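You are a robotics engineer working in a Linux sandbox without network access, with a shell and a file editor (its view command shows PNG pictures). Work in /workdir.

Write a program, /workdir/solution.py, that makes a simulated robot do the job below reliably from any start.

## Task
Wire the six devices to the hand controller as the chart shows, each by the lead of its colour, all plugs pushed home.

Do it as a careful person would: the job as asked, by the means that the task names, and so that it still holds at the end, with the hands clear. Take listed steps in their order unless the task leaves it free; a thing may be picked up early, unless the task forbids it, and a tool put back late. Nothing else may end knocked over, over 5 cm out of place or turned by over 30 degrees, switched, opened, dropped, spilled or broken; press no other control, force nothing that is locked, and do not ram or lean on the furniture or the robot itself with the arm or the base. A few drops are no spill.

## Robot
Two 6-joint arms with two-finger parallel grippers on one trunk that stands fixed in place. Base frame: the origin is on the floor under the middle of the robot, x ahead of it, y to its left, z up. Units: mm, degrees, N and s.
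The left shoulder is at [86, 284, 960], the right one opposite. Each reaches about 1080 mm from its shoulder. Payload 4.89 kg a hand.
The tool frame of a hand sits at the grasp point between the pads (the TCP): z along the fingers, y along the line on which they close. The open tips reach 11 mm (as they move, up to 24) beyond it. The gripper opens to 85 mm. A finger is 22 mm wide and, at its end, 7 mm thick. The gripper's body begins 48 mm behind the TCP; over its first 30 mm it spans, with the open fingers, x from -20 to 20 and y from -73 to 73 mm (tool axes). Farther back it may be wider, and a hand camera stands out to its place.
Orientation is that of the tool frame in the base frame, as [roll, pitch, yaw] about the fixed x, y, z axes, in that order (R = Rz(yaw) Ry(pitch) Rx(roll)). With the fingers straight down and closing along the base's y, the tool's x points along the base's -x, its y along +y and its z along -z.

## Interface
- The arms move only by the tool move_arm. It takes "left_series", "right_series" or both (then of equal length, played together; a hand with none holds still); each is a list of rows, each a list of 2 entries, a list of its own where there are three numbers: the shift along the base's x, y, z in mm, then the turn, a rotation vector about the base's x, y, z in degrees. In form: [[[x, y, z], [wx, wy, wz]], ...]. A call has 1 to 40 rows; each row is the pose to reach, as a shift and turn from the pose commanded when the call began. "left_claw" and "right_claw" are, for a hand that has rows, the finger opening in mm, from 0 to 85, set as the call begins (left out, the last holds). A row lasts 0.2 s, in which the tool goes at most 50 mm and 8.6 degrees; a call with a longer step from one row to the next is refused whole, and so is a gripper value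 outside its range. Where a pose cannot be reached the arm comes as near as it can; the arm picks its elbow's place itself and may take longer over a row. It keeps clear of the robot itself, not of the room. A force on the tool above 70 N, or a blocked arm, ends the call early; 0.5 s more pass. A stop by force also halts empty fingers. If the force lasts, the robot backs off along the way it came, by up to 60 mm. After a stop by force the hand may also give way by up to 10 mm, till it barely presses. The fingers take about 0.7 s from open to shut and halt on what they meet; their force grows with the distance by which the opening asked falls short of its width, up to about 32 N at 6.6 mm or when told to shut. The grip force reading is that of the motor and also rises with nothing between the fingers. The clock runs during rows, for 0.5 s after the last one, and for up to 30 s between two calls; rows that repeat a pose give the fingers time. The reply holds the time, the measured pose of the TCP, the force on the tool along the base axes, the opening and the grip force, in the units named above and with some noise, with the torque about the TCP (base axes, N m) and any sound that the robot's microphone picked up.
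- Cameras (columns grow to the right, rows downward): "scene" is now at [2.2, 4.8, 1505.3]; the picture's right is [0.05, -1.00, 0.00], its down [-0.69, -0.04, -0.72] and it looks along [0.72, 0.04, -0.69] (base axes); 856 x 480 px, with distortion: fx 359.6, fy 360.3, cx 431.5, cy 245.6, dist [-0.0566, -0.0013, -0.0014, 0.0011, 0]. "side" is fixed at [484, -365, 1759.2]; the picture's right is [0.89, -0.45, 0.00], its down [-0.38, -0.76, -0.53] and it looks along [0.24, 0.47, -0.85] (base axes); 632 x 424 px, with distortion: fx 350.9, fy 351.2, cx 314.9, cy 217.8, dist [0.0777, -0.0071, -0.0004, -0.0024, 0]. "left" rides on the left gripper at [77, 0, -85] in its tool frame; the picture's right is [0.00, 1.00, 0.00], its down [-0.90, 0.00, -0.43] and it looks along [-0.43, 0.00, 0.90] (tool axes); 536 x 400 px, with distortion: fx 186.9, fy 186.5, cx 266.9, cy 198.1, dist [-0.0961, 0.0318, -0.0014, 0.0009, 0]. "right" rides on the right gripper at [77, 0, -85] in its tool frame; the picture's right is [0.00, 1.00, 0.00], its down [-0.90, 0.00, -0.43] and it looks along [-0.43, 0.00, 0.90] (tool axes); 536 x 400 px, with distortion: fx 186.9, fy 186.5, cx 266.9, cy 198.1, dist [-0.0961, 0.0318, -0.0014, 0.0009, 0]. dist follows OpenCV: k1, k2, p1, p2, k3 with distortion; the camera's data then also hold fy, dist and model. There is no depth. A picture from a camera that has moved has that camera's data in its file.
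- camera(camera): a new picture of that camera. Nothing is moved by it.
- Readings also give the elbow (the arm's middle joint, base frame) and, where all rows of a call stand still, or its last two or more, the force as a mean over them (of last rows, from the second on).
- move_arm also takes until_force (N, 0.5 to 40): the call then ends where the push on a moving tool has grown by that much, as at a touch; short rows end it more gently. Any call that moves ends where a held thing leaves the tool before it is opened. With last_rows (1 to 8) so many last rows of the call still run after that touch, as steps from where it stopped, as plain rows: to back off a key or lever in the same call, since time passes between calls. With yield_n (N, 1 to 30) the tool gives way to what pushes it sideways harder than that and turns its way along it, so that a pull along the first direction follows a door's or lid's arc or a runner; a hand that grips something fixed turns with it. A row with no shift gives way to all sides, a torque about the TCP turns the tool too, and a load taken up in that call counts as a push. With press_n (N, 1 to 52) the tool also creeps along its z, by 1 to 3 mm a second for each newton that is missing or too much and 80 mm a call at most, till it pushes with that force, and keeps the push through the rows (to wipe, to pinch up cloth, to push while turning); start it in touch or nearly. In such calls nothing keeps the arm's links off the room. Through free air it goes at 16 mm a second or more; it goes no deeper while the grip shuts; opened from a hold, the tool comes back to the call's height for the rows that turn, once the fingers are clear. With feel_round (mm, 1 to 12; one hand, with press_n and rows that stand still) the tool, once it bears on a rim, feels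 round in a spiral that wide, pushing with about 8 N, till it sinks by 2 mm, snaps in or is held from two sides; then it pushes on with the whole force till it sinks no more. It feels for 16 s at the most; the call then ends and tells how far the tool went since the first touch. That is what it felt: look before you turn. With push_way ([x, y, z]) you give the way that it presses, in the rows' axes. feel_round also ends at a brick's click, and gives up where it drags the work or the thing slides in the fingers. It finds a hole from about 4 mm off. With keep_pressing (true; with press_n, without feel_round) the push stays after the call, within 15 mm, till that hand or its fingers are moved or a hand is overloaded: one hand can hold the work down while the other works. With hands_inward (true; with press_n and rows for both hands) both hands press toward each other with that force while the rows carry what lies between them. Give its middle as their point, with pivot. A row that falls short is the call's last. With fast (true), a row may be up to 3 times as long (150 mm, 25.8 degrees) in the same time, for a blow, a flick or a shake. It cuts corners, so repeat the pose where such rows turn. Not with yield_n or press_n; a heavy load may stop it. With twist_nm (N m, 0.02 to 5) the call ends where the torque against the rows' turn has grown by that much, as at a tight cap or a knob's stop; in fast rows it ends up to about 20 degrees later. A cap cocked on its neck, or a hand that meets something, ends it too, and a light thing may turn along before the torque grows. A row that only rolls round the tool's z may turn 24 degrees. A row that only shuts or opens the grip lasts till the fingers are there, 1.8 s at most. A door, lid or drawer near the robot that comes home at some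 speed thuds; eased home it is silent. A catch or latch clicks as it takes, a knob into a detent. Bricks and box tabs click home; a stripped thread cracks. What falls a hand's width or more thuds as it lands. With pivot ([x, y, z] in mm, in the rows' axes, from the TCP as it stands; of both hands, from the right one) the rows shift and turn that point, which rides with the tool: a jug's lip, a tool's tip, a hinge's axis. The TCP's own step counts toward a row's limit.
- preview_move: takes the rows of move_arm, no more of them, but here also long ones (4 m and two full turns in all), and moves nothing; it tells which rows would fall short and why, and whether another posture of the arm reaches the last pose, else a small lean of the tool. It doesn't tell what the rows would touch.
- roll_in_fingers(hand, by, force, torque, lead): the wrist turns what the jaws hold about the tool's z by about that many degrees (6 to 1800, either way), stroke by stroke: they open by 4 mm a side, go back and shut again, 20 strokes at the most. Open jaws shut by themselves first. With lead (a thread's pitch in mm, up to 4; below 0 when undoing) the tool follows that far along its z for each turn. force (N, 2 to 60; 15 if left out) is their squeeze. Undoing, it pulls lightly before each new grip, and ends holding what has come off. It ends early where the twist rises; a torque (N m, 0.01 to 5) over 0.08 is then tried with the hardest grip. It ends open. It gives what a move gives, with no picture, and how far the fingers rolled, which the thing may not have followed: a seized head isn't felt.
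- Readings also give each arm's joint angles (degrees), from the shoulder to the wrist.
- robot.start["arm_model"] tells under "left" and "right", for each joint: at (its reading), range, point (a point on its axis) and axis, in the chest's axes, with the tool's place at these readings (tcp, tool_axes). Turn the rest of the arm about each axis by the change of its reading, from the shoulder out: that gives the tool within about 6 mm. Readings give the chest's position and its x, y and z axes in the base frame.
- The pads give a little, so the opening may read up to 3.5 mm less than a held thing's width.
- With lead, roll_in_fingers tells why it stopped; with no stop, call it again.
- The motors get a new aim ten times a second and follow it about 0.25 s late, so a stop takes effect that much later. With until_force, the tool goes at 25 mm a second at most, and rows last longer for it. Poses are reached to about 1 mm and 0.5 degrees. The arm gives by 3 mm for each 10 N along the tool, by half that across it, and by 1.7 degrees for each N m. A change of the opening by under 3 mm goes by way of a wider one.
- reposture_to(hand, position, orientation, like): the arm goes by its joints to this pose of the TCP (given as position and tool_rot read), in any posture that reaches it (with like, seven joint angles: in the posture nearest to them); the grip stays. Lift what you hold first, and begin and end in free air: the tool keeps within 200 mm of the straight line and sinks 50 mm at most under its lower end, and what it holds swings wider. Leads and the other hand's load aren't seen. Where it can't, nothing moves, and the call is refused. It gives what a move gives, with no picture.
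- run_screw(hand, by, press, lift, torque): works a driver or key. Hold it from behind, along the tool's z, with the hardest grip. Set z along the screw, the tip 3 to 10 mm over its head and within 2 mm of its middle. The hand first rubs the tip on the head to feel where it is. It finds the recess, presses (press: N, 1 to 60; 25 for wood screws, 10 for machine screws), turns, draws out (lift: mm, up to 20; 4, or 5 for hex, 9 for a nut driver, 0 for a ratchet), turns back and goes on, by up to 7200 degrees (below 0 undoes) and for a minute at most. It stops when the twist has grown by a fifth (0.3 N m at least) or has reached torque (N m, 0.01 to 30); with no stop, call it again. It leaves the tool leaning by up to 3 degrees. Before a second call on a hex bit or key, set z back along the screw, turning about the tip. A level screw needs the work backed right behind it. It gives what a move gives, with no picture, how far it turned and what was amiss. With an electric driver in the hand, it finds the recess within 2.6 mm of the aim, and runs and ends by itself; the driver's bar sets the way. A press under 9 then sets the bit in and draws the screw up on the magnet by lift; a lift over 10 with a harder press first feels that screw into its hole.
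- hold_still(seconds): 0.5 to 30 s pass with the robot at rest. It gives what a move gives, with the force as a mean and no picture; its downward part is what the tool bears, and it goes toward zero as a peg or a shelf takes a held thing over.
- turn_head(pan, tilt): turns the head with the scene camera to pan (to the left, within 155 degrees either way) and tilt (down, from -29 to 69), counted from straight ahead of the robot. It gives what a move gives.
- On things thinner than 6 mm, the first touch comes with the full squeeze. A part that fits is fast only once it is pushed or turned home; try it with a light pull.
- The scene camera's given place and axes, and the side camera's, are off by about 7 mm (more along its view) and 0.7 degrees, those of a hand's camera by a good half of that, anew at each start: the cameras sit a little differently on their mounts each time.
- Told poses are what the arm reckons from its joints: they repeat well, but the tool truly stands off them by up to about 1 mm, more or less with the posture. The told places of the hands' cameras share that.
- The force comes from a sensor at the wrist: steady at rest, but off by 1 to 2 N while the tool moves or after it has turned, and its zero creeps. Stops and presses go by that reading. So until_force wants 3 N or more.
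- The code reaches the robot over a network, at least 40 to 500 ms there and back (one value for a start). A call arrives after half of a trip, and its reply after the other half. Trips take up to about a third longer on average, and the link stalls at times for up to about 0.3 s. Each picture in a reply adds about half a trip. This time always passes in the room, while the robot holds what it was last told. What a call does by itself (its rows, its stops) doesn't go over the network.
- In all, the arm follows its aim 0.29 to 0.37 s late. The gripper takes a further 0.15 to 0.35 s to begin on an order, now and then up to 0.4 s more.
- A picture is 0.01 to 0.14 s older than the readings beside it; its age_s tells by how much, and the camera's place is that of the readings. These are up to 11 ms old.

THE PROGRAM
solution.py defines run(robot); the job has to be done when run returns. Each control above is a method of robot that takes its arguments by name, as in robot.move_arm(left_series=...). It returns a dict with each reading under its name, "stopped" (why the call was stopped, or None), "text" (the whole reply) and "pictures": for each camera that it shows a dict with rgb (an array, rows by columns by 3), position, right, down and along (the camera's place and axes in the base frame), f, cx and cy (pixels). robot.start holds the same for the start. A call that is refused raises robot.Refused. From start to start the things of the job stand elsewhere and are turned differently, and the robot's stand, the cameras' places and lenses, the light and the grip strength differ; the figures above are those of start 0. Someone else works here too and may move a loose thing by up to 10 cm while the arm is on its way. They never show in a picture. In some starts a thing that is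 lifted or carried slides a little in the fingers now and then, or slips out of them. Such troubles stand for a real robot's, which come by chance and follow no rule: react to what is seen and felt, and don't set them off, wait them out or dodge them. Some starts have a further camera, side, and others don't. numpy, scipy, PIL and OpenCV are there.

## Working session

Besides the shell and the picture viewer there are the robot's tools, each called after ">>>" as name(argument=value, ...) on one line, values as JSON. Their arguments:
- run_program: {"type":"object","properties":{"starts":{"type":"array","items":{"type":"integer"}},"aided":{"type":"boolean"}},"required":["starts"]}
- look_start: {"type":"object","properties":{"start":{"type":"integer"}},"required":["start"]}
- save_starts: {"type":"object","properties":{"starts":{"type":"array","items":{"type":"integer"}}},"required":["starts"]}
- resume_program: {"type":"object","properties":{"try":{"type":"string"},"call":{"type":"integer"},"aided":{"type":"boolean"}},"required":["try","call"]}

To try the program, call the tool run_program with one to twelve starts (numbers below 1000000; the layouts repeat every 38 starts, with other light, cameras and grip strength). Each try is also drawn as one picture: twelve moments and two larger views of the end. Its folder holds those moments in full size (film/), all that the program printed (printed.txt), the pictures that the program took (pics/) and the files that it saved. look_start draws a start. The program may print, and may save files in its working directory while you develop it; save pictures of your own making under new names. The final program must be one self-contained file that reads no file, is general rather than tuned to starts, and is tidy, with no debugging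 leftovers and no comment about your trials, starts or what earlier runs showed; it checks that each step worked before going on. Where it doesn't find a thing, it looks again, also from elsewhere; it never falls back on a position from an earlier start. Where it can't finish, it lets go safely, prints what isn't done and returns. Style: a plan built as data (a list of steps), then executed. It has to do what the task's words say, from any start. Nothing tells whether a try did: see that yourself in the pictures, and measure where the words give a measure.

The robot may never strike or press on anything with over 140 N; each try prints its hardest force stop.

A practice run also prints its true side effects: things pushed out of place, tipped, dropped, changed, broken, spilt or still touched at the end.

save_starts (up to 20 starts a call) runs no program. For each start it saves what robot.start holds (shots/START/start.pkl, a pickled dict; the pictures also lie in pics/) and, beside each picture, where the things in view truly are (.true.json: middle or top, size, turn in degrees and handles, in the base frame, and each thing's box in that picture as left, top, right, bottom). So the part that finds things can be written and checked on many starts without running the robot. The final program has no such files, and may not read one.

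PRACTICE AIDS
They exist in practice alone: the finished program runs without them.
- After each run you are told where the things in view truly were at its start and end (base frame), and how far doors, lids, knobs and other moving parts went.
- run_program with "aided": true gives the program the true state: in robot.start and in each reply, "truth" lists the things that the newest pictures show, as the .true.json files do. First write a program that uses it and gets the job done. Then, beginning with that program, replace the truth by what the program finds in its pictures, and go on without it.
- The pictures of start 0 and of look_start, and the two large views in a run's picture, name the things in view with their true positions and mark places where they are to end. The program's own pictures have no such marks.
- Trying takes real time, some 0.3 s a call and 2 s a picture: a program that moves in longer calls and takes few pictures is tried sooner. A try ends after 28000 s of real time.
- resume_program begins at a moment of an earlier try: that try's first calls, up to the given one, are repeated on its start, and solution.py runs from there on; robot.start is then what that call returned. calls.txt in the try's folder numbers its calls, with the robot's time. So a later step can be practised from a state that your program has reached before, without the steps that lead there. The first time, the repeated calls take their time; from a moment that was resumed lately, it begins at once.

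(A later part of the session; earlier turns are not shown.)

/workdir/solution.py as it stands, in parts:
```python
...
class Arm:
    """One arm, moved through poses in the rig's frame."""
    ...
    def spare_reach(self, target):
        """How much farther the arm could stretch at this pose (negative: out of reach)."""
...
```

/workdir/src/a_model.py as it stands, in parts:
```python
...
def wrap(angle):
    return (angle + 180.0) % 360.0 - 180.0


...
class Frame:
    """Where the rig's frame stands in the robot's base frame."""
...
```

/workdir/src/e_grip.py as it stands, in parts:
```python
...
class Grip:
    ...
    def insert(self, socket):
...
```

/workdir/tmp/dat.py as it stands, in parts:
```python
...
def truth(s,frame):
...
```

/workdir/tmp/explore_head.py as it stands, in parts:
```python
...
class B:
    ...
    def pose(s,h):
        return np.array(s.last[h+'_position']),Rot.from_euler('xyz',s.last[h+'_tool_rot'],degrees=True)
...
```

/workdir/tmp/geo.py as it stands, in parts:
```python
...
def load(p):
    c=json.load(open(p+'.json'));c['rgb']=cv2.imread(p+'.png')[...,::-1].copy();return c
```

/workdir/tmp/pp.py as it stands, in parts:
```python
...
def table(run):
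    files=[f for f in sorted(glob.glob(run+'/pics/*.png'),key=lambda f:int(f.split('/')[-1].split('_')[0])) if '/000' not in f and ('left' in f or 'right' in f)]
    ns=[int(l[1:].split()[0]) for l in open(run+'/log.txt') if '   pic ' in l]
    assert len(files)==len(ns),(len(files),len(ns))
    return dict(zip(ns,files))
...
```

```bash
cd /workdir && ls runs tmp | head -100; cat tmp/dat.py tmp/pp.py tmp/sc.py; cat src/z_exp.py; nproc; free -g
```

```text
runs:
003_start0
004_start0
005_start0
006_start0
006_start14
006_start16
006_start19
006_start2
006_start28
006_start34
006_start8
007_start1
007_start19
008_start1
009_start1
010_start0
010_start1
010_start2
010_start28
010_start34
010_start8

tmp:
a.png
b.png
ba.py
ba0.pkl
cross.py
cross2.py
dat.py
explore_head.py
frames.pkl
geo.py
m0.png
m12.png
m18.png
m24.png
m30.png
m36.png
m6.png
mont.py
pl.py
pp.py
reach.py
rect.py
rigs.pkl
rigstat.py
sc.py
import sys,glob,re,json,pickle
sys.path.insert(0,'/workdir'); sys.path.insert(0,'/workdir/tmp')
import numpy as np, cv2
from geo import load
import solution as S
def cal(run):
    out={}
    import os
    txt=open(run+'/printed.txt').read()
    for f in glob.glob(run+'/**/log.txt',recursive=True): txt+=open(f).read()
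    for l in txt.split('\n'):
        if 'CAL ' in l:
            l=l[l.index('CAL '):]
            v=eval(l.split(' ',2)[2]); out[l.split()[1]]=(S.Frame(np.array(v[:3]),v[3]),np.array(v[4:]))
    return out
def views(run,hand=None):
    c=cal(run); out=[]
    for f in sorted(glob.glob(run+'/pics/*.png')):
        h=f[:-4].split('_')[-1]
        if h in c and '/000' not in f and hand in (None,h):
            v=S.View(load(f[:-4]),*c[h]); v.name=f.split('/')[-1][:-4]; out.append(v)
    return out
def view(run,name):
    c=cal(run); f=glob.glob(f'{run}/pics/{name}*.png')[0]; h=f[:-4].split('_')[-1]
    return S.View(load(f[:-4]),*c[h])
def sheet(ims,cols,out='tmp/a.png'):
    n=len(ims); ims=list(ims)+[ims[0]*0]*cols
    cv2.imwrite(out,np.vstack([np.hstack(ims[i:i+cols]) for i in range(0,n,cols)])[...,::-1].astype(np.uint8))
def truth(s,frame):
    T={}
    for cc in ['scene','left','right','side']:
        for t in json.load(open(f'/workdir/shots/{s%38}/pics/000_{cc}.true.json'))['things']:
            if 'plug' in t['name']: T[(t['name'],tuple(t['centre']))]=t
    out=[]
    for k,t in sorted(T.items()):
        c=k[0].split()[0]; yaw=t['yaw']+90-frame.yaw
        out.append((c,frame.from_base(k[1])+S.turn(yaw)[:,0]*(10-S.SHAPES[c].tip)/2,yaw))
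    return out
def hand_of(v,frame):
    p=v.picture; r,d,a=(np.array(p[k]) for k in ('right','down','along'))
    s,c=np.sin(np.radians(25.5)),np.cos(np.radians(25.5))
    A=np.array([-c*d-s*a,r,-s*d+c*a]).T; tcp=np.array(p['position'])-A@[77,0,-85]
    arm=S.Arm.__new__(S.Arm); arm.frame=frame
    return arm.as_pose(tcp,A)
def sight(run,name,opening=85):
    v=view(run,name); h=glob.glob(f'{run}/pics/{name}*.png')[0][:-4].split('_')[-1]
    return S.Sight(v,hand_of(v,cal(run)[h][0]),opening)
PAL={'white':(255,255,255),'black':(255,0,255),'yellow':(255,255,0),'green':(0,255,0),'blue':(0,80,255),'red':(255,0,0)}
def paint(s):
    im=s.view.rgb*.3
    for c,m in s.colours.items(): im=im+(m*s.free)[...,None]*np.array(PAL[c])*.8
    im[...,2]+=(1-s.free)*70; im[...,0]+=s.rig*25
    return np.clip(im,0,255).astype(np.uint8)
def draw(im,v,plug,col=(0,255,255),k=1,off=(0,0)):
    for part in plug.parts():
        cv2.polylines(im,[cv2.convexHull((((v.project(part)-off+.5)*k-.5)*16).astype(np.int32))],True,col,1,cv2.LINE_AA,4)
"""pp.py RUN n1 n2 ... : montage of the hand pictures whose log call numbers are given"""
import sys,glob,re
sys.path.insert(0,'/workdir/tmp')
import cv2, numpy as np
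def table(run):
    files=[f for f in sorted(glob.glob(run+'/pics/*.png'),key=lambda f:int(f.split('/')[-1].split('_')[0])) if '/000' not in f and ('left' in f or 'right' in f)]
    ns=[int(l[1:].split()[0]) for l in open(run+'/log.txt') if '   pic ' in l]
    assert len(files)==len(ns),(len(files),len(ns))
    return dict(zip(ns,files))
if __name__=='__main__':
    run='runs/'+sys.argv[1]; T=table(run); ims=[]
    for n in sys.argv[2:]:
        im=cv2.imread(T[int(n)])[:330]; im=np.clip(im*1.25,0,255).astype(np.uint8); cv2.putText(im,n,(5,15),0,.5,(0,255,255),1); ims.append(im)
    cols=3 if len(ims)>4 else 2; n=len(ims); ims+=[ims[0]*0]*cols
    out=np.vstack([np.hstack(ims[i:i+cols]) for i in range(0,n,cols)])
    if cols==2: out=cv2.resize(out,None,fx=1.4,fy=1.4,interpolation=cv2.INTER_CUBIC)
    cv2.imwrite('tmp/a.png',out)
"""sc.py end RUN... : last scene picture of each run; sc.py all RUN : all scene pictures"""
import sys,glob
sys.path.insert(0,'/workdir/tmp')
from dat import *
def scenes(run): return [f for f in sorted(glob.glob(run+'/pics/*scene.png'),key=lambda f:int(f.split('/')[-1].split('_')[0])) if '/000' not in f]
def crop(run,f,box,k):
    fr=cal(run)['left'][0]; v=S.View(load(f[:-4]),fr); u,w=v.project(np.array([-30,0,0.]))
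    M=np.float32([[k,0,-k*(u-box[0])],[0,k,-k*(w-box[1])]])
    im=cv2.warpAffine(v.rgb,M,(int(2*box[0]*k),int((box[1]+box[2])*k)),flags=cv2.INTER_CUBIC)
    im=np.clip(im*1.3,0,255).astype(np.uint8); cv2.putText(im,run.split('_')[-1]+' '+f.split('/')[-1][:3],(5,15),0,.5,(255,255,0),1); return im
if sys.argv[1]=='end':
    runs=[r for a in sys.argv[2:] for r in sorted(glob.glob('runs/'+a))]
    sheet([crop(r,scenes(r)[-1],(110,55,75),2.4) for r in runs],3)
else:
    ims=[crop('runs/'+a,f,(170,170,90),1.2) for a in sys.argv[2:] for f in scenes('runs/'+a)[1:]]
    sheet(ims,4)

def setup(robot, cal):
    if "arm_model" not in robot.start:
        print("no arm model")
        robot.start["arm_model"] = {h: {"point": [[86, 284 * s, 0]]} for h, s in SIDE.items()}
    job = Job(robot)
    for h, v in cal.items():
        a = job.arms[h]; a.frame = Frame(np.array(v[:3]), v[3]); a.mount = np.array(v[4:])
    return job
def show(a, tag):
    print(tag, _f(a.pose), "F", _f(a.force), "w", a.opening, (a.reply["stopped"] or "")[:150], a.heard, a.reply["clock"])
def _run(robot):
    job = setup(robot, {"right": [789.0245875750446, -50.03609213140045, 741.069776209531, 0.0587439581936017, -2.521475688439428, 1.7289624918933248, 7.212416974015808, -0.40460377281293575, -0.426303556482756, 0.599442988007781]})
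    a = job.arms["right"]; show(a, "start")
    for k in range(9):
        a.go(a.aim.moved(-X*1.2), settle=2); show(a, "pull")
    a.go(a.aim.moved(X*25), step=2, until_force=20); show(a, "push")
    a.go(claw=30, settle=3)
    a.travel(pose(-40, -250, 175, 0, 0))
    r = robot.move_arm(right_series=[[[0, 40*k, 0], [0,0,0]] for k in range(1, 17)]+[[[0, 640, 0], [0,0,0]]]*2); print(r["right_position"], r["stopped"], r["text"].splitlines()[-1][:200])
    r = robot.move_arm(right_series=[[[0, -30, 0], [0,0,0]]]*4); print(r["right_position"], r["stopped"])
    a.reply = r; a.commanded = a.measured()
    a.travel(pose(-40, -250, 175, 0, 0), claw=20); show(a, "back")
    p = np.array([-78.7, -369.8, 0]) - turn(13)[:, 0]*60
    a.travel(Pose(p + Z*30, 13, 0)); a.picture()
    a.go(Pose(p - Z*3, 13, 0), step=2, until_force=4); show(a, "touch")
    a.go(a.aim.moved(Z*1.2), claw=0, settle=4); show(a, "pinch"); print(a.reply["right_finger_force"])
    a.go(a.aim.moved(Z*60), step=20); show(a, "lift"); a.picture()
    a.go(a.aim.moved(Z*40+Y*60), step=20); show(a, "lift"); a.picture()
    a.go(a.aim.at_height(4), step=20); a.go(claw=20, settle=3); a.travel(pose(-40, -330, 175, 0, 0), claw=85); a.picture()
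2
               total        used        free      shared  buff/cache   available
Mem:               3           0           3           0           0           3
Swap:              0           0           0
```

View /workdir/start0/pics/000_scene.png

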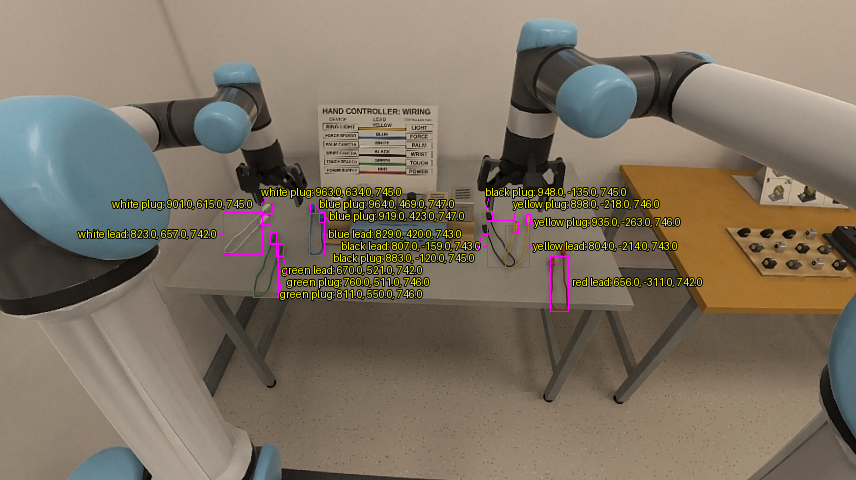

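View /workdir/start0/pics/000_side.png

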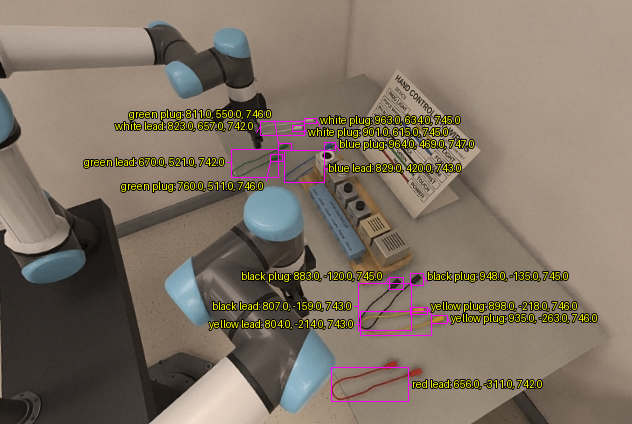

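```bash
cd /workdir && python tmp/sc.py end '010_*' && cat tmp/cross2.py | head -40; cat tmp/rigstat.py | head -30; ls runs/010_start1 runs/010_start1/film | head -40
```

```text
import sys; sys.path.insert(0,'tmp')
from dat import *
ims=[]
for s,px,py in ((0,632,205),(2,1505-820,190),(8,712,655-380),(14,1480-820,590-380),(16,632,925-760),(19,1530-820,995-760),(28,200,1320-1140),(34,930-820,1350-1140)):
    run=f'runs/006_start{s}'; vs=views(run)
    c=S.MAP[::-1,::-1][60+py,110+px]
    L=[v for v in vs if 'left' in v.name][-3:]+[v for v in vs if 'right' in v.name][-3:]
    L=[v for v in L if 0<v.project(c)[1]<250]
    v=min(L,key=lambda v:np.linalg.norm(v.eye-c))
    g=S.grid(c[0]+np.arange(60,-60,-.3),c[1]+np.arange(60,-60,-.3),3)
    uv=v.project(g).astype(np.float32)
    im=cv2.remap(v.rgb,uv[...,0],uv[...,1],cv2.INTER_CUBIC); cv2.putText(im,str(s),(5,25),0,1,(255,0,0),2); ims.append(np.clip(im*1.3,0,255))
sheet(ims,4)
import sys; sys.path.insert(0,'tmp')
from geo import *
from scipy.optimize import minimize
import itertools
def box(x,y,z): return np.array(list(itertools.product(x,y,z)),float)
C=box((0,57),(-143,143),(752,796))
def W(q,P):
    c,s=np.cos(np.radians(q[2])),np.sin(np.radians(q[2]));return P@np.array([[c,s,0],[-s,c,0],[0,0,1]])+[q[0],q[1],0]
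out={}
for s in range(38):
    c=load(f'shots/{s}/pics/000_side'); c=load(f'shots/{s}/pics/000_scene')
    o=ortho(c,620,760,-100,100,740,4).reshape(-1,3); tb=np.median(o,0)
    n=np.log((c['rgb']+3.)/(tb+3)); b=n[...,2]-n[...,0]
    m=np.clip((b-.15)/.25,0,1).astype(np.float32)
    om=ortho(dict(c,rgb=m),650,1050,-400,450,780,4)
    sc=cv2.boxFilter(om,-1,(70,22))*2-cv2.boxFilter(om,-1,(100,40))*2.
    i,j=np.unravel_index(sc.argmax(),sc.shape); q0=[1050-4*i-30,450-4*j,0]
    def f(q):
        uv=proj(c,W(q,C)); h=cv2.convexHull((uv*16).astype(np.int32)); k=np.zeros(m.shape,np.uint8); cv2.fillConvexPoly(k,h,255,cv2.LINE_AA,4)
        return -(k*(m-.4)).sum()/255
    r=minimize(f,q0,method='Nelder-Mead',options=dict(initial_simplex=np.vstack([q0,q0+np.diag([15,15,3])])))
    q=r.x; out[s]=q
    T={}
    for cc in ['scene','left','right','side']:
        for t in json.load(open(f'shots/{s}/pics/000_{cc}.true.json'))['things']:
            if 'plug' in t['name']: T[(t['name'],tuple(t['centre']))]=t
    a=np.radians(q[2]);R=np.array([[np.cos(a),-np.sin(a)],[np.sin(a),np.cos(a)]])
    L=[(k[0][:3],(np.array(k[1][:2])-q[:2])@R) for k in sorted(T)]
    print(s,q.round(0),round(-r.fun),tb,' '.join(f'{n}({p[0]:.0f},{p[1]:.0f})' for n,p in L if abs(p[1])<300 and p[0]>30))
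pickle.dump(out,open('tmp/rigs.pkl','wb'))
runs/010_start1:
calls.txt
film
film.png
log.txt
pics
printed.txt
solution.py

runs/010_start1/film:
00_0s.png
01_26s.png
02_67s.png
03_91s.png
04_119s.png
05_163s.png
06_210s.png
07_289s.png
08_341s.png
09_424s.png
10_564s.png
11_577s.png
```

View /workdir/tmp/a.png

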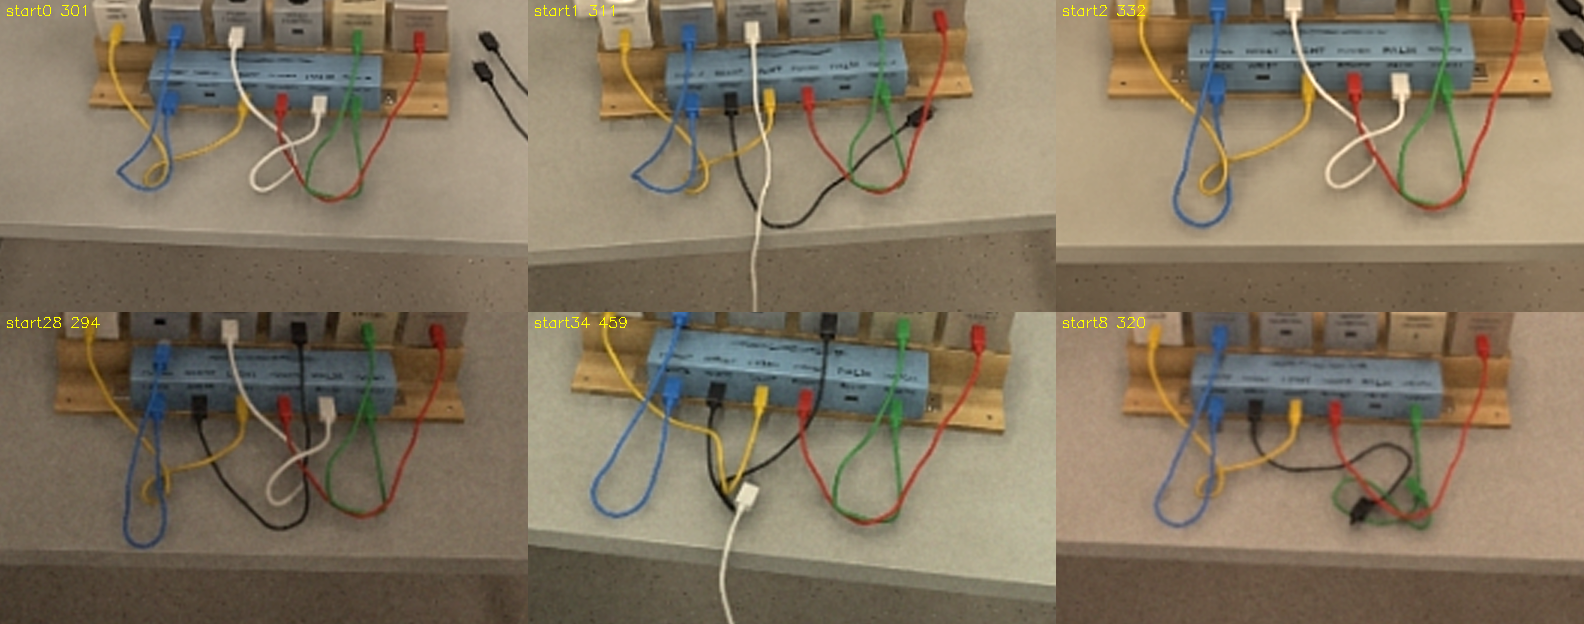

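```bash
cd /workdir && for s in 0 1 2 8 28 34; do echo "== $s"; cat runs/010_start$s/printed.txt | cut -c1-150; done; grep -n -A7 "> insert" runs/010_start34/log.txt | grep -E "insert|true|go " | cut -c1-210 | head -70
```

```text
== 0
WRIST: no black plug can be gripped
WRIST: no black plug can be gripped
WRIST: no black plug can be gripped
WRIST: left open
WRIST CAMERA: no black plug can be gripped
WRIST CAMERA: no black plug can be gripped
WRIST CAMERA: no black plug can be gripped
WRIST CAMERA: left open
FORCE: the plug stopped 13 mm short of home in FORCE
clock 555.2 calls 259
== 1
WRIST CAMERA: no black plug can be gripped
WRIST CAMERA: no black plug can be gripped
WRIST CAMERA: no black plug can be gripped
WRIST CAMERA: left open
PALM: no loose white plug is seen
PALM: no loose white plug is seen
PALM: no loose white plug is seen
PALM: left open
clock 576.6 calls 270
== 2
WRIST: no black plug can be gripped
WRIST: no black plug can be gripped
WRIST: no black plug can be gripped
WRIST: left open
WRIST CAMERA: no black plug can be gripped
WRIST CAMERA: no black plug can be gripped
WRIST CAMERA: no black plug can be gripped
WRIST CAMERA: left open
FORCE: the plug stopped 14 mm short of home in FORCE
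PALM CAMERA: the plug stopped 8 mm short of home in PALM CAMERA
PALM CAMERA: the white plug is not where it was seen
clock 570.5 calls 290
== 8
TOUCH READER: the plug stopped 11 mm short of home in TOUCH READER
TOUCH READER: the grip on the green plug reads 16.8 mm
TOUCH READER: the grip on the green plug reads 16.8 mm
TOUCH READER: left open
PALM CAMERA: the white plug is not where it was seen
PALM CAMERA: the white plug is not where it was seen
PALM CAMERA: the white plug is not where it was seen
PALM CAMERA: left open
PALM: the white plug is not where it was seen
PALM: the white plug is not where it was seen
PALM: the white plug is not where it was seen
PALM: left open
clock 566.4 calls 277
== 28
FORCE SENSOR: the blue plug is not where it was seen
FORCE SENSOR: no blue plug can be gripped
FORCE SENSOR: no blue plug can be gripped
FORCE SENSOR: left open
clock 530.0 calls 254
== 34
WRIST: the plug stopped 11 mm short of home in WRIST
WRIST: the left hand was stopped: stopped in row 9 (left hand): the held thing left the tool; the commanded pose is now the measured one
RING LIGHT: the plug stopped 17 mm short of home in RING LIGHT
PALM CAMERA: the plug stopped 10 mm short of home in PALM CAMERA
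PALM CAMERA: the white plug is not where it was seen
PALM CAMERA: the white plug is not where it was seen
PALM CAMERA: left open
PALM: the white plug is not where it was seen
PALM: the white plug is not where it was seen
PALM: the white plug is not where it was seen
PALM: left open
clock 818.5 calls 411
47:[062 104] > insert <right l20 c1.5> WRIST
48-[064 111]    go r <[-31.0, 69.3, 31.8] y0 l20> aim [-31.0, 69.0, 31.8] F [-0.1, -1.0, 0.1] w 17.2 {'step': 15, 'settle': 2}  
50-[065 111]       true black [-28.5, 70.1, 28.4] 0.1 [17.0, 11.0, 49.0]
51-[066 113]    go r <[-27.1, 69.7, 31.3] y0 l19> aim [-27.1, 69.7, 31.3] F [-1.0, 0.2, 0.0] w 16.8 {'step': 2, 'until_force': 17} the force on the tool changed by as much 
52-[067 115]    go r <[-45.3, 68.3, 32.4] y0 l21> aim [-46.0, 69.0, 31.8] F [0.6, 0.3, -0.4] w 16.8 {'step': 5}  
53-[067 115] !! insert the plug stopped 11 mm short of home in WRIST
54-[067 115] > let_go 
87:[093 171] > insert <left l20 c1.5> WRIST
88-[095 178]    go l <[-31.9, 68.7, 31.5] y-0 l20> aim [-31.0, 69.0, 31.8] F [0.4, 0.8, -0.9] w 17.2 {'step': 15, 'settle': 2}  
90-[096 178]       true black [-29.8, 69.6, 33.3] 0.2 [17.0, 11.0, 49.0]
91-[097 181]    go l <[-17.3, 68.1, 31.2] y-0 l20> aim [-17.3, 68.1, 31.2] F [-1.2, 0.6, -0.4] w 16.8 {'step': 2, 'until_force': 17} the force on the tool changed by as much heard: snap
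92-[098 183]    go l <[-16.1, 68.5, 31.2] y-0 l20> aim [-17.3, 68.1, 31.2] F [0.2, 0.4, -0.1] w 30.0 {'claw': 29.8, 'settle': 3}  
93-[099 184]    go l <[-26.7, 68.9, 59.6] y-0 l20> aim [-27.4, 68.2, 59.4] F [0.8, -0.7, 0.3] w 30.0 {'step': 15, 'settle': 0}  
106:[107 199] > insert <left l20 c1.5> WRIST CAMERA
107-[110 208]    go l <[33.5, -37.5, 85.1] y0 l20> aim [33.0, -38.0, 84.8] F [-2.9, 2.2, -0.9] w 17.2 {'step': 15, 'settle': 2}  
109-[111 208]       true black [36.5, -36.2, 85.3] 1.2 [17.0, 11.0, 49.0]
110-[112 211]    go l <[45.9, -38.6, 84.7] y-0 l20> aim [45.9, -38.6, 84.7] F [-1.0, -2.5, -1.6] w 17.2 {'step': 2, 'until_force': 17} the force on the tool changed by as much heard: snap
111-[113 213]    go l <[47.0, -37.5, 84.8] y-0 l20> aim [45.9, -38.6, 84.7] F [-0.4, -1.3, -0.3] w 30.0 {'claw': 30.2, 'settle': 3}  
129:[127 245] > insert <left l20 c5.0> TOUCH
130-[129 252]    go l <[-35.1, -113.8, 34.8] y0 l20> aim [-36.0, -115.0, 34.8] F [0.6, -1.0, 0.8] w 12.0 {'step': 15, 'settle': 2}  
132-[130 252]       true green [-32.8, -112.5, 30.3] 0.2 [12.0, 12.0, 54.0]
133-[131 256]    go l <[-16.5, -115.5, 35.1] y-0 l20> aim [-16.5, -115.5, 35.1] F [-0.3, -1.9, -1.6] w 12.0 {'step': 2, 'until_force': 17} the force on the tool changed by as much heard: snap
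134-[132 257]    go l <[-16.2, -113.6, 35.4] y0 l20> aim [-16.5, -115.5, 35.1] F [0.2, 0.2, 0.0] w 24.8 {'claw': 25.0, 'settle': 3}  
135-[133 258]    go l <[-26.7, -113.8, 63.2] y0 l20> aim [-26.8, -115.5, 63.2] F [0.4, 0.0, -1.4] w 24.8 {'step': 15, 'settle': 0}  
149:[141 272] > insert <left l20 c1.5> TOUCH READER
150-[143 279]    go l <[27.9, -112.1, 84.6] y0 l20> aim [28.0, -114.0, 84.3] F [-1.2, 1.0, -0.1] w 12.0 {'step': 15, 'settle': 2}  
152-[144 279]       true green [28.2, -111.3, 84.3] 0.2 [12.0, 12.0, 54.0]
153-[145 283]    go l <[48.9, -114.7, 85.1] y-0 l20> aim [48.9, -114.7, 85.1] F [-2.8, -0.9, 1.7] w 12.0 {'step': 2, 'until_force': 17} the force on the tool changed by as much heard: snap
154-[146 285]    go l <[49.8, -112.4, 83.9] y0 l20> aim [48.9, -114.7, 85.1] F [-0.0, 0.7, -0.5] w 25.2 {'claw': 25.0, 'settle': 3}  
172:[161 320] > insert <right l20 c1.5> LIGHT
173-[163 326]    go r <[-35.3, 23.0, 31.5] y0 l21> aim [-36.0, 23.0, 31.3] F [-0.3, -0.8, 0.6] w 12.0 {'step': 15, 'settle': 2}  
175-[164 326]       true yellow [-34.9, 24.1, 30.4] 0.1 [12.0, 12.0, 54.0]
176-[165 330]    go r <[-16.5, 22.9, 31.9] y0 l21> aim [-16.5, 22.9, 31.9] F [-0.9, 0.1, 1.1] w 12.0 {'step': 2, 'until_force': 17} the force on the tool changed by as much heard: snap
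177-[166 331]    go r <[-15.3, 23.1, 31.7] y0 l20> aim [-16.5, 22.9, 31.9] F [-0.5, 0.4, 0.2] w 25.2 {'claw': 25.0, 'settle': 3}  
178-[167 333]    go r <[-26.8, 22.7, 59.0] y0 l21> aim [-27.0, 22.9, 60.0] F [0.5, 0.3, -0.4] w 25.2 {'step': 15, 'settle': 0}  
192:[176 352] > insert <left l20 c1.5> RING LIGHT
193-[179 361]    go l <[28.2, 192.0, 84.2] y-0 l20> aim [28.0, 190.0, 84.3] F [1.8, -1.6, 1.3] w 12.0 {'step': 15, 'settle': 2}  
195-[180 361]       true yellow [32.3, 192.7, 84.3] 0.2 [12.0, 12.0, 54.0]
196-[181 363]    go l <[30.6, 192.0, 83.9] y0 l20> aim [30.6, 192.0, 83.9] F [-2.5, -0.5, -0.2] w 12.0 {'step': 2, 'until_force': 17} the force on the tool changed by as much 
197-[182 365]    go l <[14.5, 189.8, 84.6] y0 l20> aim [13.0, 190.0, 84.3] F [0.7, -0.3, -0.1] w 12.0 {'step': 5}  
198-[182 365] !! insert the plug stopped 17 mm short of home in RING LIGHT
199-[182 365] > let_go 
215:[199 401] > insert <left l20 c1.5> RING LIGHT
216-[201 407]    go l <[28.7, 190.3, 84.1] y0 l21> aim [28.0, 190.0, 84.3] F [-2.8, 0.7, -0.8] w 12.0 {'step': 15, 'settle': 2}  
218-[202 407]       true yellow [30.3, 191.7, 84.3] 0.2 [12.0, 12.0, 54.0]
219-[203 411]    go l <[47.1, 189.3, 84.2] y-0 l20> aim [47.1, 189.3, 84.2] F [-1.3, 0.6, -1.3] w 12.0 {'step': 2, 'until_force': 17} the force on the tool changed by as much heard: snap
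220-[204 413]    go l <[47.7, 190.0, 83.8] y-0 l20> aim [47.1, 189.3, 84.2] F [-0.4, 0.6, 0.0] w 24.8 {'claw': 25.0, 'settle': 3}  
234:[219 447] > insert <right l20 c1.5> POWER
235-[221 453]    go r <[-32.3, -22.7, 31.1] y0 l20> aim [-33.0, -23.0, 30.8] F [-0.1, 0.6, 1.0] w 13.2 {'step': 15, 'settle': 2}  
237-[223 457]    go r <[-16.1, -22.7, 30.7] y0 l20> aim [-16.1, -22.7, 30.7] F [-1.1, -0.9, -2.2] w 12.8 {'step': 2, 'until_force': 17} the force on the tool changed by as much heard: snap
238-[224 459]    go r <[-15.3, -22.6, 30.7] y0 l20> aim [-16.1, -22.7, 30.7] F [-0.4, 0.5, -0.4] w 26.0 {'claw': 25.8, 'settle': 3}  
239-[225 460]    go r <[-26.0, -22.3, 58.9] y0 l20> aim [-26.3, -22.7, 58.9] F [-0.4, -0.0, -1.1] w 26.0 {'step': 15, 'settle': 0}  
251:[233 475] > insert <right l20 c1.5> POWER SUPPLY
252-[235 482]    go r <[31.7, -189.7, 84.0] y0 l20> aim [31.0, -190.0, 83.8] F [0.9, -2.2, 0.6] w 13.2 {'step': 15, 'settle': 2}  
254-[237 485]    go r <[46.9, -189.9, 83.7] y0 l20> aim [46.9, -189.9, 83.7] F [-0.6, -0.8, -0.7] w 12.8 {'step': 2, 'until_force': 17} the force on the tool changed by as much heard: snap
255-[238 487]    go r <[48.1, -189.6, 83.8] y0 l20> aim [46.9, -189.9, 83.7] F [-0.5, -0.4, -0.5] w 26.0 {'claw': 25.8, 'settle': 3}  
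273:[253 521] > insert <left l20 c1.5> FORCE
274-[255 527]    go l <[-34.5, 115.6, 30.3] y-0 l20> aim [-35.0, 115.0, 30.3] F [0.1, -1.1, 0.3] w 16.0 {'step': 15, 'settle': 2}  
276-[256 527]       true blue [-32.9, 116.5, 30.3] 0.2 [16.0, 14.0, 53.0]
277-[257 530]    go l <[-17.2, 114.8, 30.5] y-0 l19> aim [-17.2, 114.8, 30.5] F [-1.4, 0.2, -0.3] w 16.0 {'step': 2, 'until_force': 17} the force on the tool changed by as much heard: snap
278-[258 532]    go l <[-17.2, 115.8, 30.6] y-0 l20> aim [-17.2, 114.8, 30.5] F [-0.0, 0.4, -0.2] w 29.2 {'claw': 29.0, 'settle': 3}  
279-[259 534]    go l <[-26.4, 115.7, 58.8] y-0 l20> aim [-27.2, 114.9, 58.8] F [1.0, 0.3, 0.2] w 29.2 {'step': 15, 'settle': 0}  
293:[267 548] > insert <left l20 c1.5> FORCE SENSOR
294-[269 555]    go l <[29.6, 115.0, 83.2] y0 l21> aim [29.0, 114.0, 83.3] F [-2.9, 1.3, -0.2] w 16.0 {'step': 15, 'settle': 2}  
296-[270 555]       true blue [27.1, 115.7, 87.3] 0.2 [16.0, 14.0, 53.0]
297-[271 559]    go l <[50.0, 113.6, 81.4] y-0 l21> aim [50.0, 113.6, 81.4] F [5.9, -2.4, -3.2] w 16.0 {'step': 2, 'until_force': 17} the force on the tool changed by as much 
298-[272 561]    go l <[50.0, 113.6, 81.3] y-0 l21> aim [50.0, 113.6, 81.4] F [-0.1, -0.6, 0.0] w 28.8 {'claw': 29.0, 'settle': 3}  
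315:[286 592] > insert <left l20 c5.0> PALM CAMERA
316-[288 598]    go l <[30.9, 39.1, 89.6] y0 l20> aim [33.0, 38.0, 88.3] F [-0.1, 0.2, -0.9] w 17.2 {'step': 15, 'settle': 2}  
318-[289 598]       true white [33.3, 40.8, 83.3] 3.2 [17.0, 11.0, 49.0]
```

```bash
cd /workdir && cat > tmp/lay.py <<'E'
import sys; sys.path.insert(0,'tmp')
from dat import *
R=pickle.load(open('tmp/rigs.pkl','rb'))
for s in range(38):
    q=R[s]; fr=S.Frame(np.array([q[0],q[1],740.]),q[2])
    print(s,np.round(q).astype(int).tolist(),' '.join(f'{c[:3]}({p[0]:.0f},{p[1]:.0f},{S.wrap(y):.0f})' for c,p,y in truth(s,fr) if c in('black','blue')))
E
python tmp/lay.py
```

```text
0 [793, 151, -1] bla(96,-269,15) bla(161,-282,11) blu(118,274,15) blu(162,321,15)
1 [802, -47, 0] bla(-26,-272,10) bla(34,-297,10) blu(64,286,15) blu(108,333,15)
2 [810, -63, 0] bla(63,-255,23) bla(127,-265,23) blu(-47,282,12) blu(-0,327,12)
3 [816, -94, 0] bla(-96,-295,24) bla(-32,-304,24) blu(-7,305,2) blu(46,340,2)
4 [794, 41, -2] bla(-74,-204,-15) bla(-30,-252,-15) blu(-56,313,-24) blu(8,322,-24)
5 [843, -8, -1] bla(90,-291,39) bla(147,-287,39) blu(-16,312,-13) blu(44,333,-13)
6 [781, 2, 0] bla(128,-319,0) bla(184,-353,0) blu(6,294,-22) blu(69,306,-22)
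7 [785, -65, 1] bla(61,-301,9) bla(116,-328,8) blu(-51,289,-21) blu(12,297,-18)
8 [798, 7, 0] bla(134,-306,-13) bla(180,-351,-13) blu(-67,223,-6) blu(-9,250,-6)
9 [766, -6, -1] bla(99,-277,-4) bla(151,-316,-4) blu(-36,308,1) blu(19,343,1)
10 [808, -57, 0] bla(-84,-232,1) bla(-29,-265,1) blu(-48,284,15) blu(-4,331,15)
11 [774, -88, 2] bla(81,-331,3) bla(137,-362,3) blu(141,296,25) blu(177,351,25)
12 [816, -106, -1] bla(82,-284,-13) bla(128,-329,-13) blu(-48,314,-29) blu(16,310,-33)
13 [836, -104, 0] bla(87,-295,1) bla(143,-329,1) blu(-46,214,23) blu(-9,267,23)
14 [792, -157, 0] bla(57,-291,19) bla(130,-300,24) blu(92,299,-16) blu(154,317,-16)
15 [847, -19, 0] bla(51,-282,11) bla(112,-304,9) blu(85,310,14) blu(130,356,14)
16 [839, -64, 0] bla(-77,-227,-21) bla(-38,-279,-21) blu(-81,226,25) blu(-45,279,25)
17 [786, -47, -1] bla(-42,-226,-22) bla(-5,-278,-22) blu(70,297,19) blu(111,347,19)
18 [801, -99, 0] bla(22,-294,11) bla(82,-317,11) blu(23,266,17) blu(66,314,17)
19 [778, -53, -1] bla(159,-288,5) bla(216,-317,5) blu(89,311,36) blu(113,371,36)
20 [783, -49, 0] bla(134,-301,8) bla(193,-327,8) blu(121,320,-19) blu(184,334,-19)
21 [867, -101, 1] bla(-45,-248,-13) bla(0,-293,-13) blu(-59,249,35) blu(-33,309,35)
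22 [791, 53, 0] bla(-49,-243,-9) bla(-0,-286,-9) blu(-5,259,34) blu(21,319,34)
23 [793, -102, 1] bla(134,-315,27) bla(198,-321,27) blu(94,284,1) blu(149,318,1)
24 [855, -9, 0] bla(-57,-235,7) bla(1,-263,7) blu(46,274,9) blu(95,317,9)
25 [792, -42, 1] bla(86,-318,11) bla(155,-335,18) blu(100,267,8) blu(150,308,8)
26 [767, -92, -1] bla(57,-271,17) bla(120,-288,17) blu(43,288,-13) blu(101,299,-15)
27 [810, -143, 0] bla(-102,-254,13) bla(-41,-274,13) blu(10,288,2) blu(65,323,2)
28 [798, -97, -1] bla(50,-266,3) bla(107,-298,3) blu(24,284,-18) blu(83,314,-20)
29 [850, 15, -1] bla(-20,-263,-16) bla(23,-311,-16) blu(51,315,6) blu(103,355,6)
30 [791, -2, 0] bla(127,-277,-14) bla(172,-323,-14) blu(74,310,3) blu(127,347,3)
31 [805, -61, 0] bla(45,-258,5) bla(101,-290,2) blu(-34,251,33) blu(-7,309,33)
32 [866, 15, 1] bla(-64,-286,-10) bla(-16,-329,-10) blu(-126,288,-24) blu(-63,298,-24)
33 [799, -54, 0] bla(35,-305,10) bla(96,-329,10) blu(-113,270,4) blu(-61,308,4)
34 [808, 63, 0] bla(-90,-258,-13) bla(-44,-303,-13) blu(-50,274,-18) blu(13,288,-18)
35 [782, -11, 1] bla(-82,-244,1) bla(-27,-277,1) blu(-37,293,10) blu(11,336,10)
36 [843, -6, 0] bla(-90,-269,22) bla(-27,-280,22) blu(124,321,-13) blu(185,342,-13)
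37 [820, -58, 0] bla(-109,-232,-15) bla(-64,-279,-15) blu(-71,285,-33) blu(-7,285,-33)
```

```bash
cd /workdir && grep -n "white" runs/010_start1/log.txt | cut -c1-200 | head -30; python tmp/sc.py all 010_start1 010_start2
```

```text
230:[212 455] > find  white
232:[215 460]       true white [81.2, 487.7, 4.4] -24.0 [17.0, 11.0, 49.0]
233:[215 460] < find [<white [80.4, 486.8, 5.5] y-25 s0.83>, <white [16.4, 478.7, 5.5] y-24 s0.82>]
234:[215 460] > examine <left l20 c1.5> <white [16.4, 478.7, 5.5] y-24 s0.82>
237:[217 463]       true white [17.2, 478.7, 4.4] -24.0 [17.0, 11.0, 49.0]
238:[217 463] < examine [<white [16.7, 478.7, 5.5] y-24 s0.60>, ]
239:[217 463] > pick <left l20 c5.0> <white [16.7, 478.7, 5.5] y-24 s0.60>
244:[223 480]       true white plug [-69.2, 267.8, 446.4]
248:[228 493]       true white [34.5, 38.9, 84.4] 0.0 [17.0, 11.0, 49.0]
252:[231 500] > find  white
260:[243 522] > find  white
268:[255 547] > find  white
```

View /workdir/tmp/a.png

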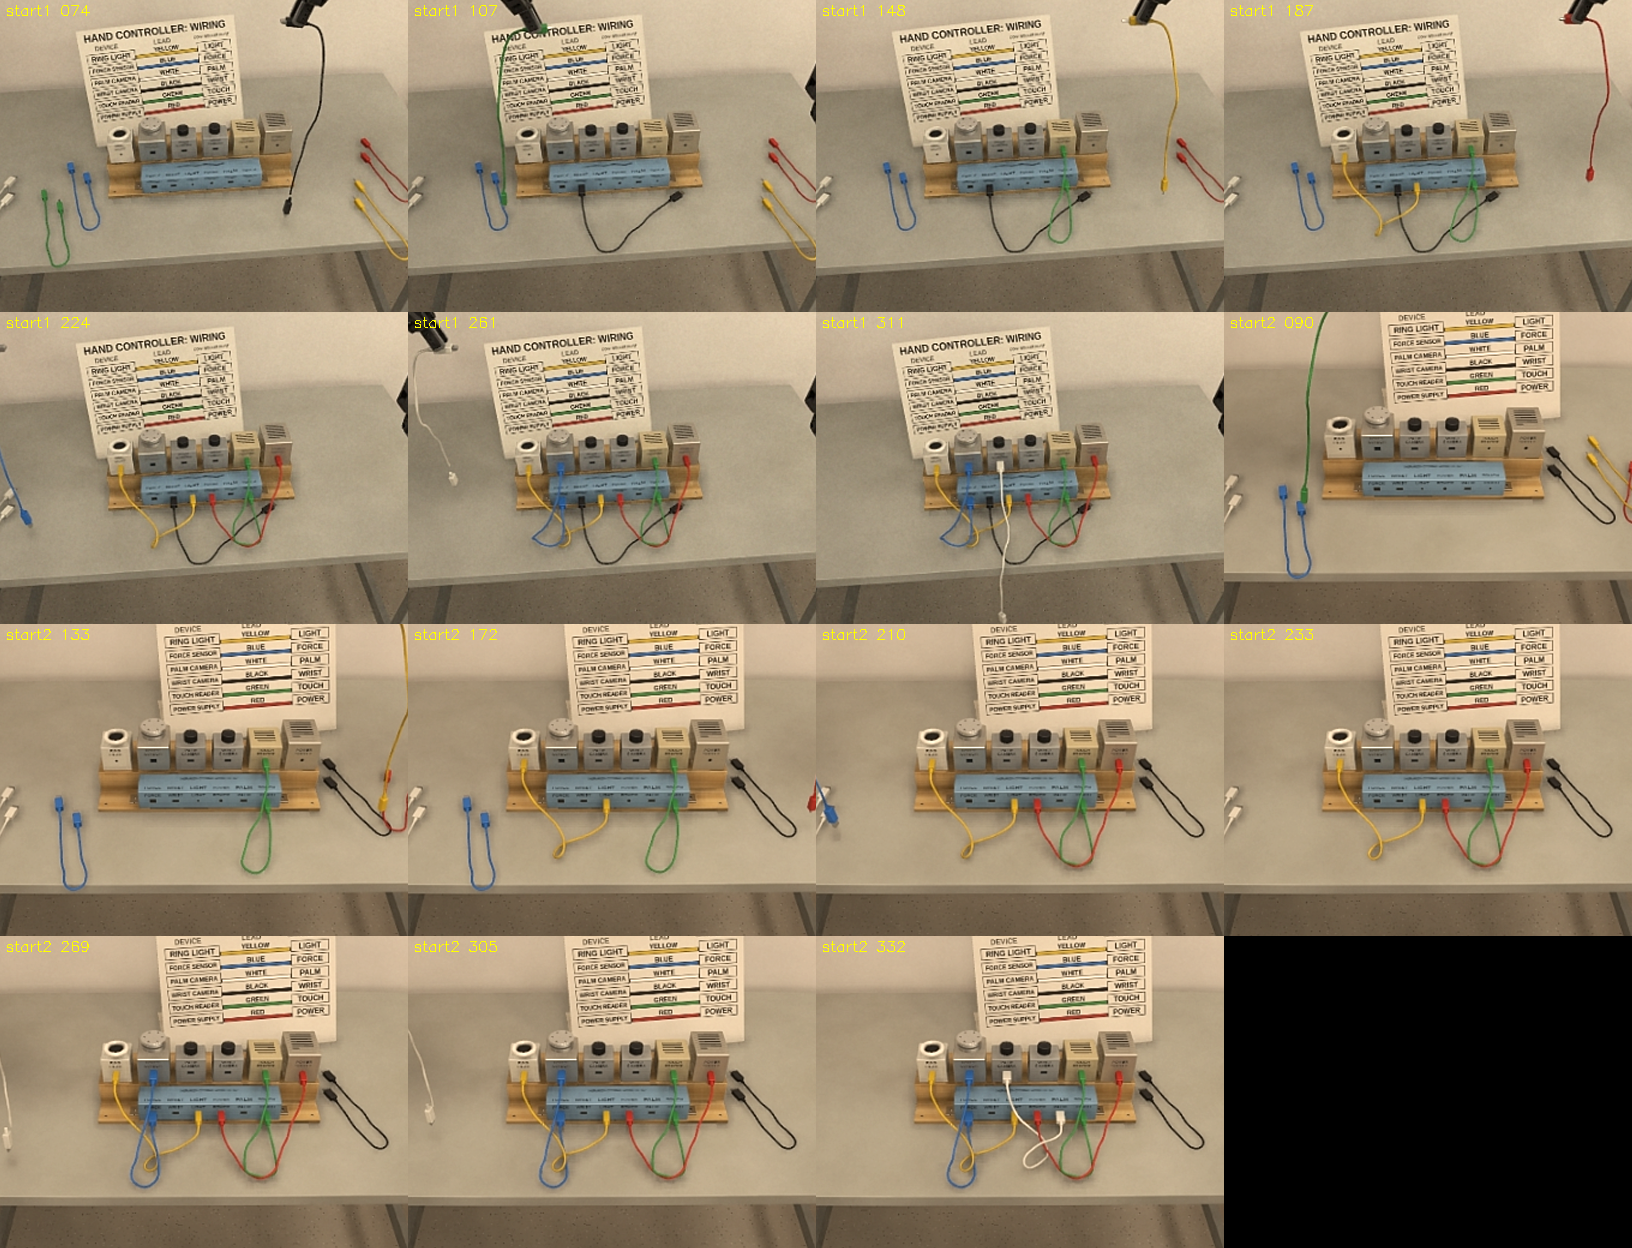

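```bash
cd /workdir && cat > tmp/reach2.py <<'E'
import sys; sys.path.insert(0,'tmp')
from dat import *
R=pickle.load(open('tmp/rigs.pkl','rb'))
class Rb: pass
def arms(s):
    r=Rb(); r.start=pickle.load(open(f'shots/{s}/start.pkl','rb')); q=R[s]
    out={}
    for h in S.SIDE:
        a=S.Arm(r,h); a.frame=S.Frame(np.array([q[0],q[1],740.]),q[2]); out[h]=a
    return out
def lim(a,f,m=20):
    y=300*a.side
    while a.spare_reach(f(y))>m and abs(y)<700: y-=5*a.side
    return y
if __name__=='__main__':
  print('s rig | left: port20 dev20 port32 dev32 table(-90,yaw0) table(yaw -70) table(yaw 70) hang | right')
  for s in range(38):
    A=arms(s); row=[]
    for h,a in A.items():
        row.append([lim(a,f) for f in (lambda y:S.pose(-16,y,31,0,20),lambda y:S.pose(48,y,84,0,20),lambda y:S.pose(-16,y,33,0,32),lambda y:S.pose(48,y,86,0,32),
            lambda y:S.pose(-90,y,5,0,20),lambda y:S.pose(-90,y,5,-70*a.side,20),lambda y:S.pose(-90,y,5,70*a.side,20),lambda y:S.pose(-90,y,450,0,20))])
    print(s,np.round(R[s][:2]).astype(int).tolist(),*row)
E
python tmp/reach2.py
```

```text
s rig | left: port20 dev20 port32 dev32 table(-90,yaw0) table(yaw -70) table(yaw 70) hang | right
0 [793, 151] [-395, -315, -435, -370, -460, -495, -325, -275] [75, 5, 115, 55, 140, 175, 10, -45]
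1 [802, -47] [-175, -100, -215, -150, -240, -275, -110, -55] [275, 195, 310, 245, 340, 370, 205, 150]
2 [810, -63] [-150, -70, -190, -125, -220, -250, -85, -30] [280, 200, 320, 255, 350, 380, 215, 160]
3 [816, -94] [-115, -35, -155, -90, -185, -215, -50, 5] [305, 225, 345, 280, 375, 405, 240, 185]
4 [794, 41] [-285, -205, -325, -260, -350, -385, -215, -165] [180, 110, 220, 160, 245, 280, 110, 60]
5 [843, -8] [-175, -85, -220, -145, -255, -280, -110, -50] [185, 95, 225, 155, 260, 285, 120, 60]
6 [781, 2] [-245, -175, -285, -225, -310, -345, -180, -125] [240, 170, 275, 215, 300, 335, 170, 120]
7 [785, -65] [-170, -100, -210, -150, -235, -270, -105, -55] [310, 235, 350, 285, 375, 410, 240, 190]
8 [798, 7] [-235, -160, -275, -210, -305, -335, -170, -115] [215, 140, 255, 195, 285, 315, 150, 95]
9 [766, -6] [-255, -185, -290, -230, -315, -355, -185, -135] [260, 190, 295, 240, 320, 355, 190, 140]
10 [808, -57] [-160, -80, -200, -135, -230, -260, -95, -40] [275, 195, 310, 245, 340, 370, 205, 150]
11 [774, -88] [-155, -85, -190, -130, -215, -250, -85, -35] [350, 280, 390, 325, 415, 450, 280, 230]
12 [816, -106] [-105, -25, -145, -80, -175, -205, -40, 15] [310, 230, 350, 285, 380, 410, 245, 190]
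13 [836, -104] [-85, 5, -125, -55, -160, -185, -20, 40] [290, 205, 335, 265, 365, 395, 225, 170]
14 [792, -157] [-75, 0, -115, -50, -140, -175, -10, 45] [390, 315, 430, 365, 455, 490, 325, 270]
15 [847, -19] [-155, -65, -200, -125, -235, -260, -90, -30] [195, 105, 240, 165, 270, 295, 130, 70]
16 [839, -64] [-120, -30, -160, -90, -195, -220, -55, 5] [250, 160, 295, 220, 325, 355, 185, 125]
17 [786, -47] [-195, -120, -235, -170, -260, -295, -125, -75] [280, 210, 320, 260, 345, 380, 210, 160]
18 [801, -99] [-125, -50, -165, -100, -190, -225, -55, -5] [325, 250, 365, 300, 395, 425, 260, 205]
19 [778, -53] [-195, -125, -235, -175, -260, -295, -130, -75] [295, 225, 330, 270, 355, 390, 225, 175]
20 [783, -49] [-195, -120, -230, -170, -255, -290, -125, -75] [290, 220, 330, 265, 355, 390, 220, 170]
21 [867, -101] [-50, 45, -95, -15, -130, -150, 15, 80] [255, 160, 305, 225, 340, 360, 195, 130]
22 [791, 53] [-290, -215, -325, -265, -355, -390, -220, -170] [180, 105, 220, 155, 245, 280, 110, 60]
23 [793, -102] [-125, -55, -160, -100, -190, -225, -55, -5] [345, 270, 385, 320, 410, 445, 275, 225]
24 [855, -9] [-155, -65, -200, -125, -235, -260, -90, -30] [175, 80, 220, 145, 255, 275, 110, 50]
25 [792, -42] [-185, -110, -220, -160, -250, -285, -115, -65] [285, 210, 325, 260, 350, 385, 215, 165]
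26 [767, -92] [-170, -95, -205, -145, -230, -265, -100, -50] [345, 275, 380, 320, 405, 440, 275, 225]
27 [810, -143] [-70, 10, -110, -45, -140, -170, -5, 50] [360, 280, 400, 335, 430, 460, 295, 240]
28 [798, -97] [-135, -55, -170, -105, -200, -230, -65, -10] [320, 245, 360, 295, 385, 420, 250, 200]
29 [850, 15] [-190, -95, -235, -160, -270, -295, -125, -65] [155, 65, 200, 125, 230, 255, 90, 30]
30 [791, -2] [-235, -160, -270, -210, -300, -330, -165, -110] [235, 160, 275, 210, 300, 335, 170, 115]
31 [805, -61] [-160, -80, -200, -135, -230, -260, -90, -40] [280, 205, 320, 255, 350, 380, 215, 160]
32 [866, 15] [-165, -70, -210, -130, -245, -265, -100, -35] [140, 40, 190, 110, 225, 245, 80, 10]
33 [799, -54] [-175, -95, -215, -150, -240, -275, -105, -55] [280, 205, 320, 255, 345, 380, 210, 160]
34 [808, 63] [-280, -200, -320, -250, -345, -375, -210, -155] [155, 75, 195, 130, 225, 255, 90, 35]
35 [782, -11] [-225, -155, -265, -205, -290, -325, -155, -105] [260, 185, 295, 235, 325, 355, 190, 140]
36 [843, -6] [-175, -85, -220, -145, -250, -275, -110, -50] [185, 95, 230, 155, 260, 285, 120, 60]
37 [820, -58] [-150, -65, -190, -120, -220, -250, -80, -25] [260, 180, 300, 235, 330, 360, 195, 140]
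```

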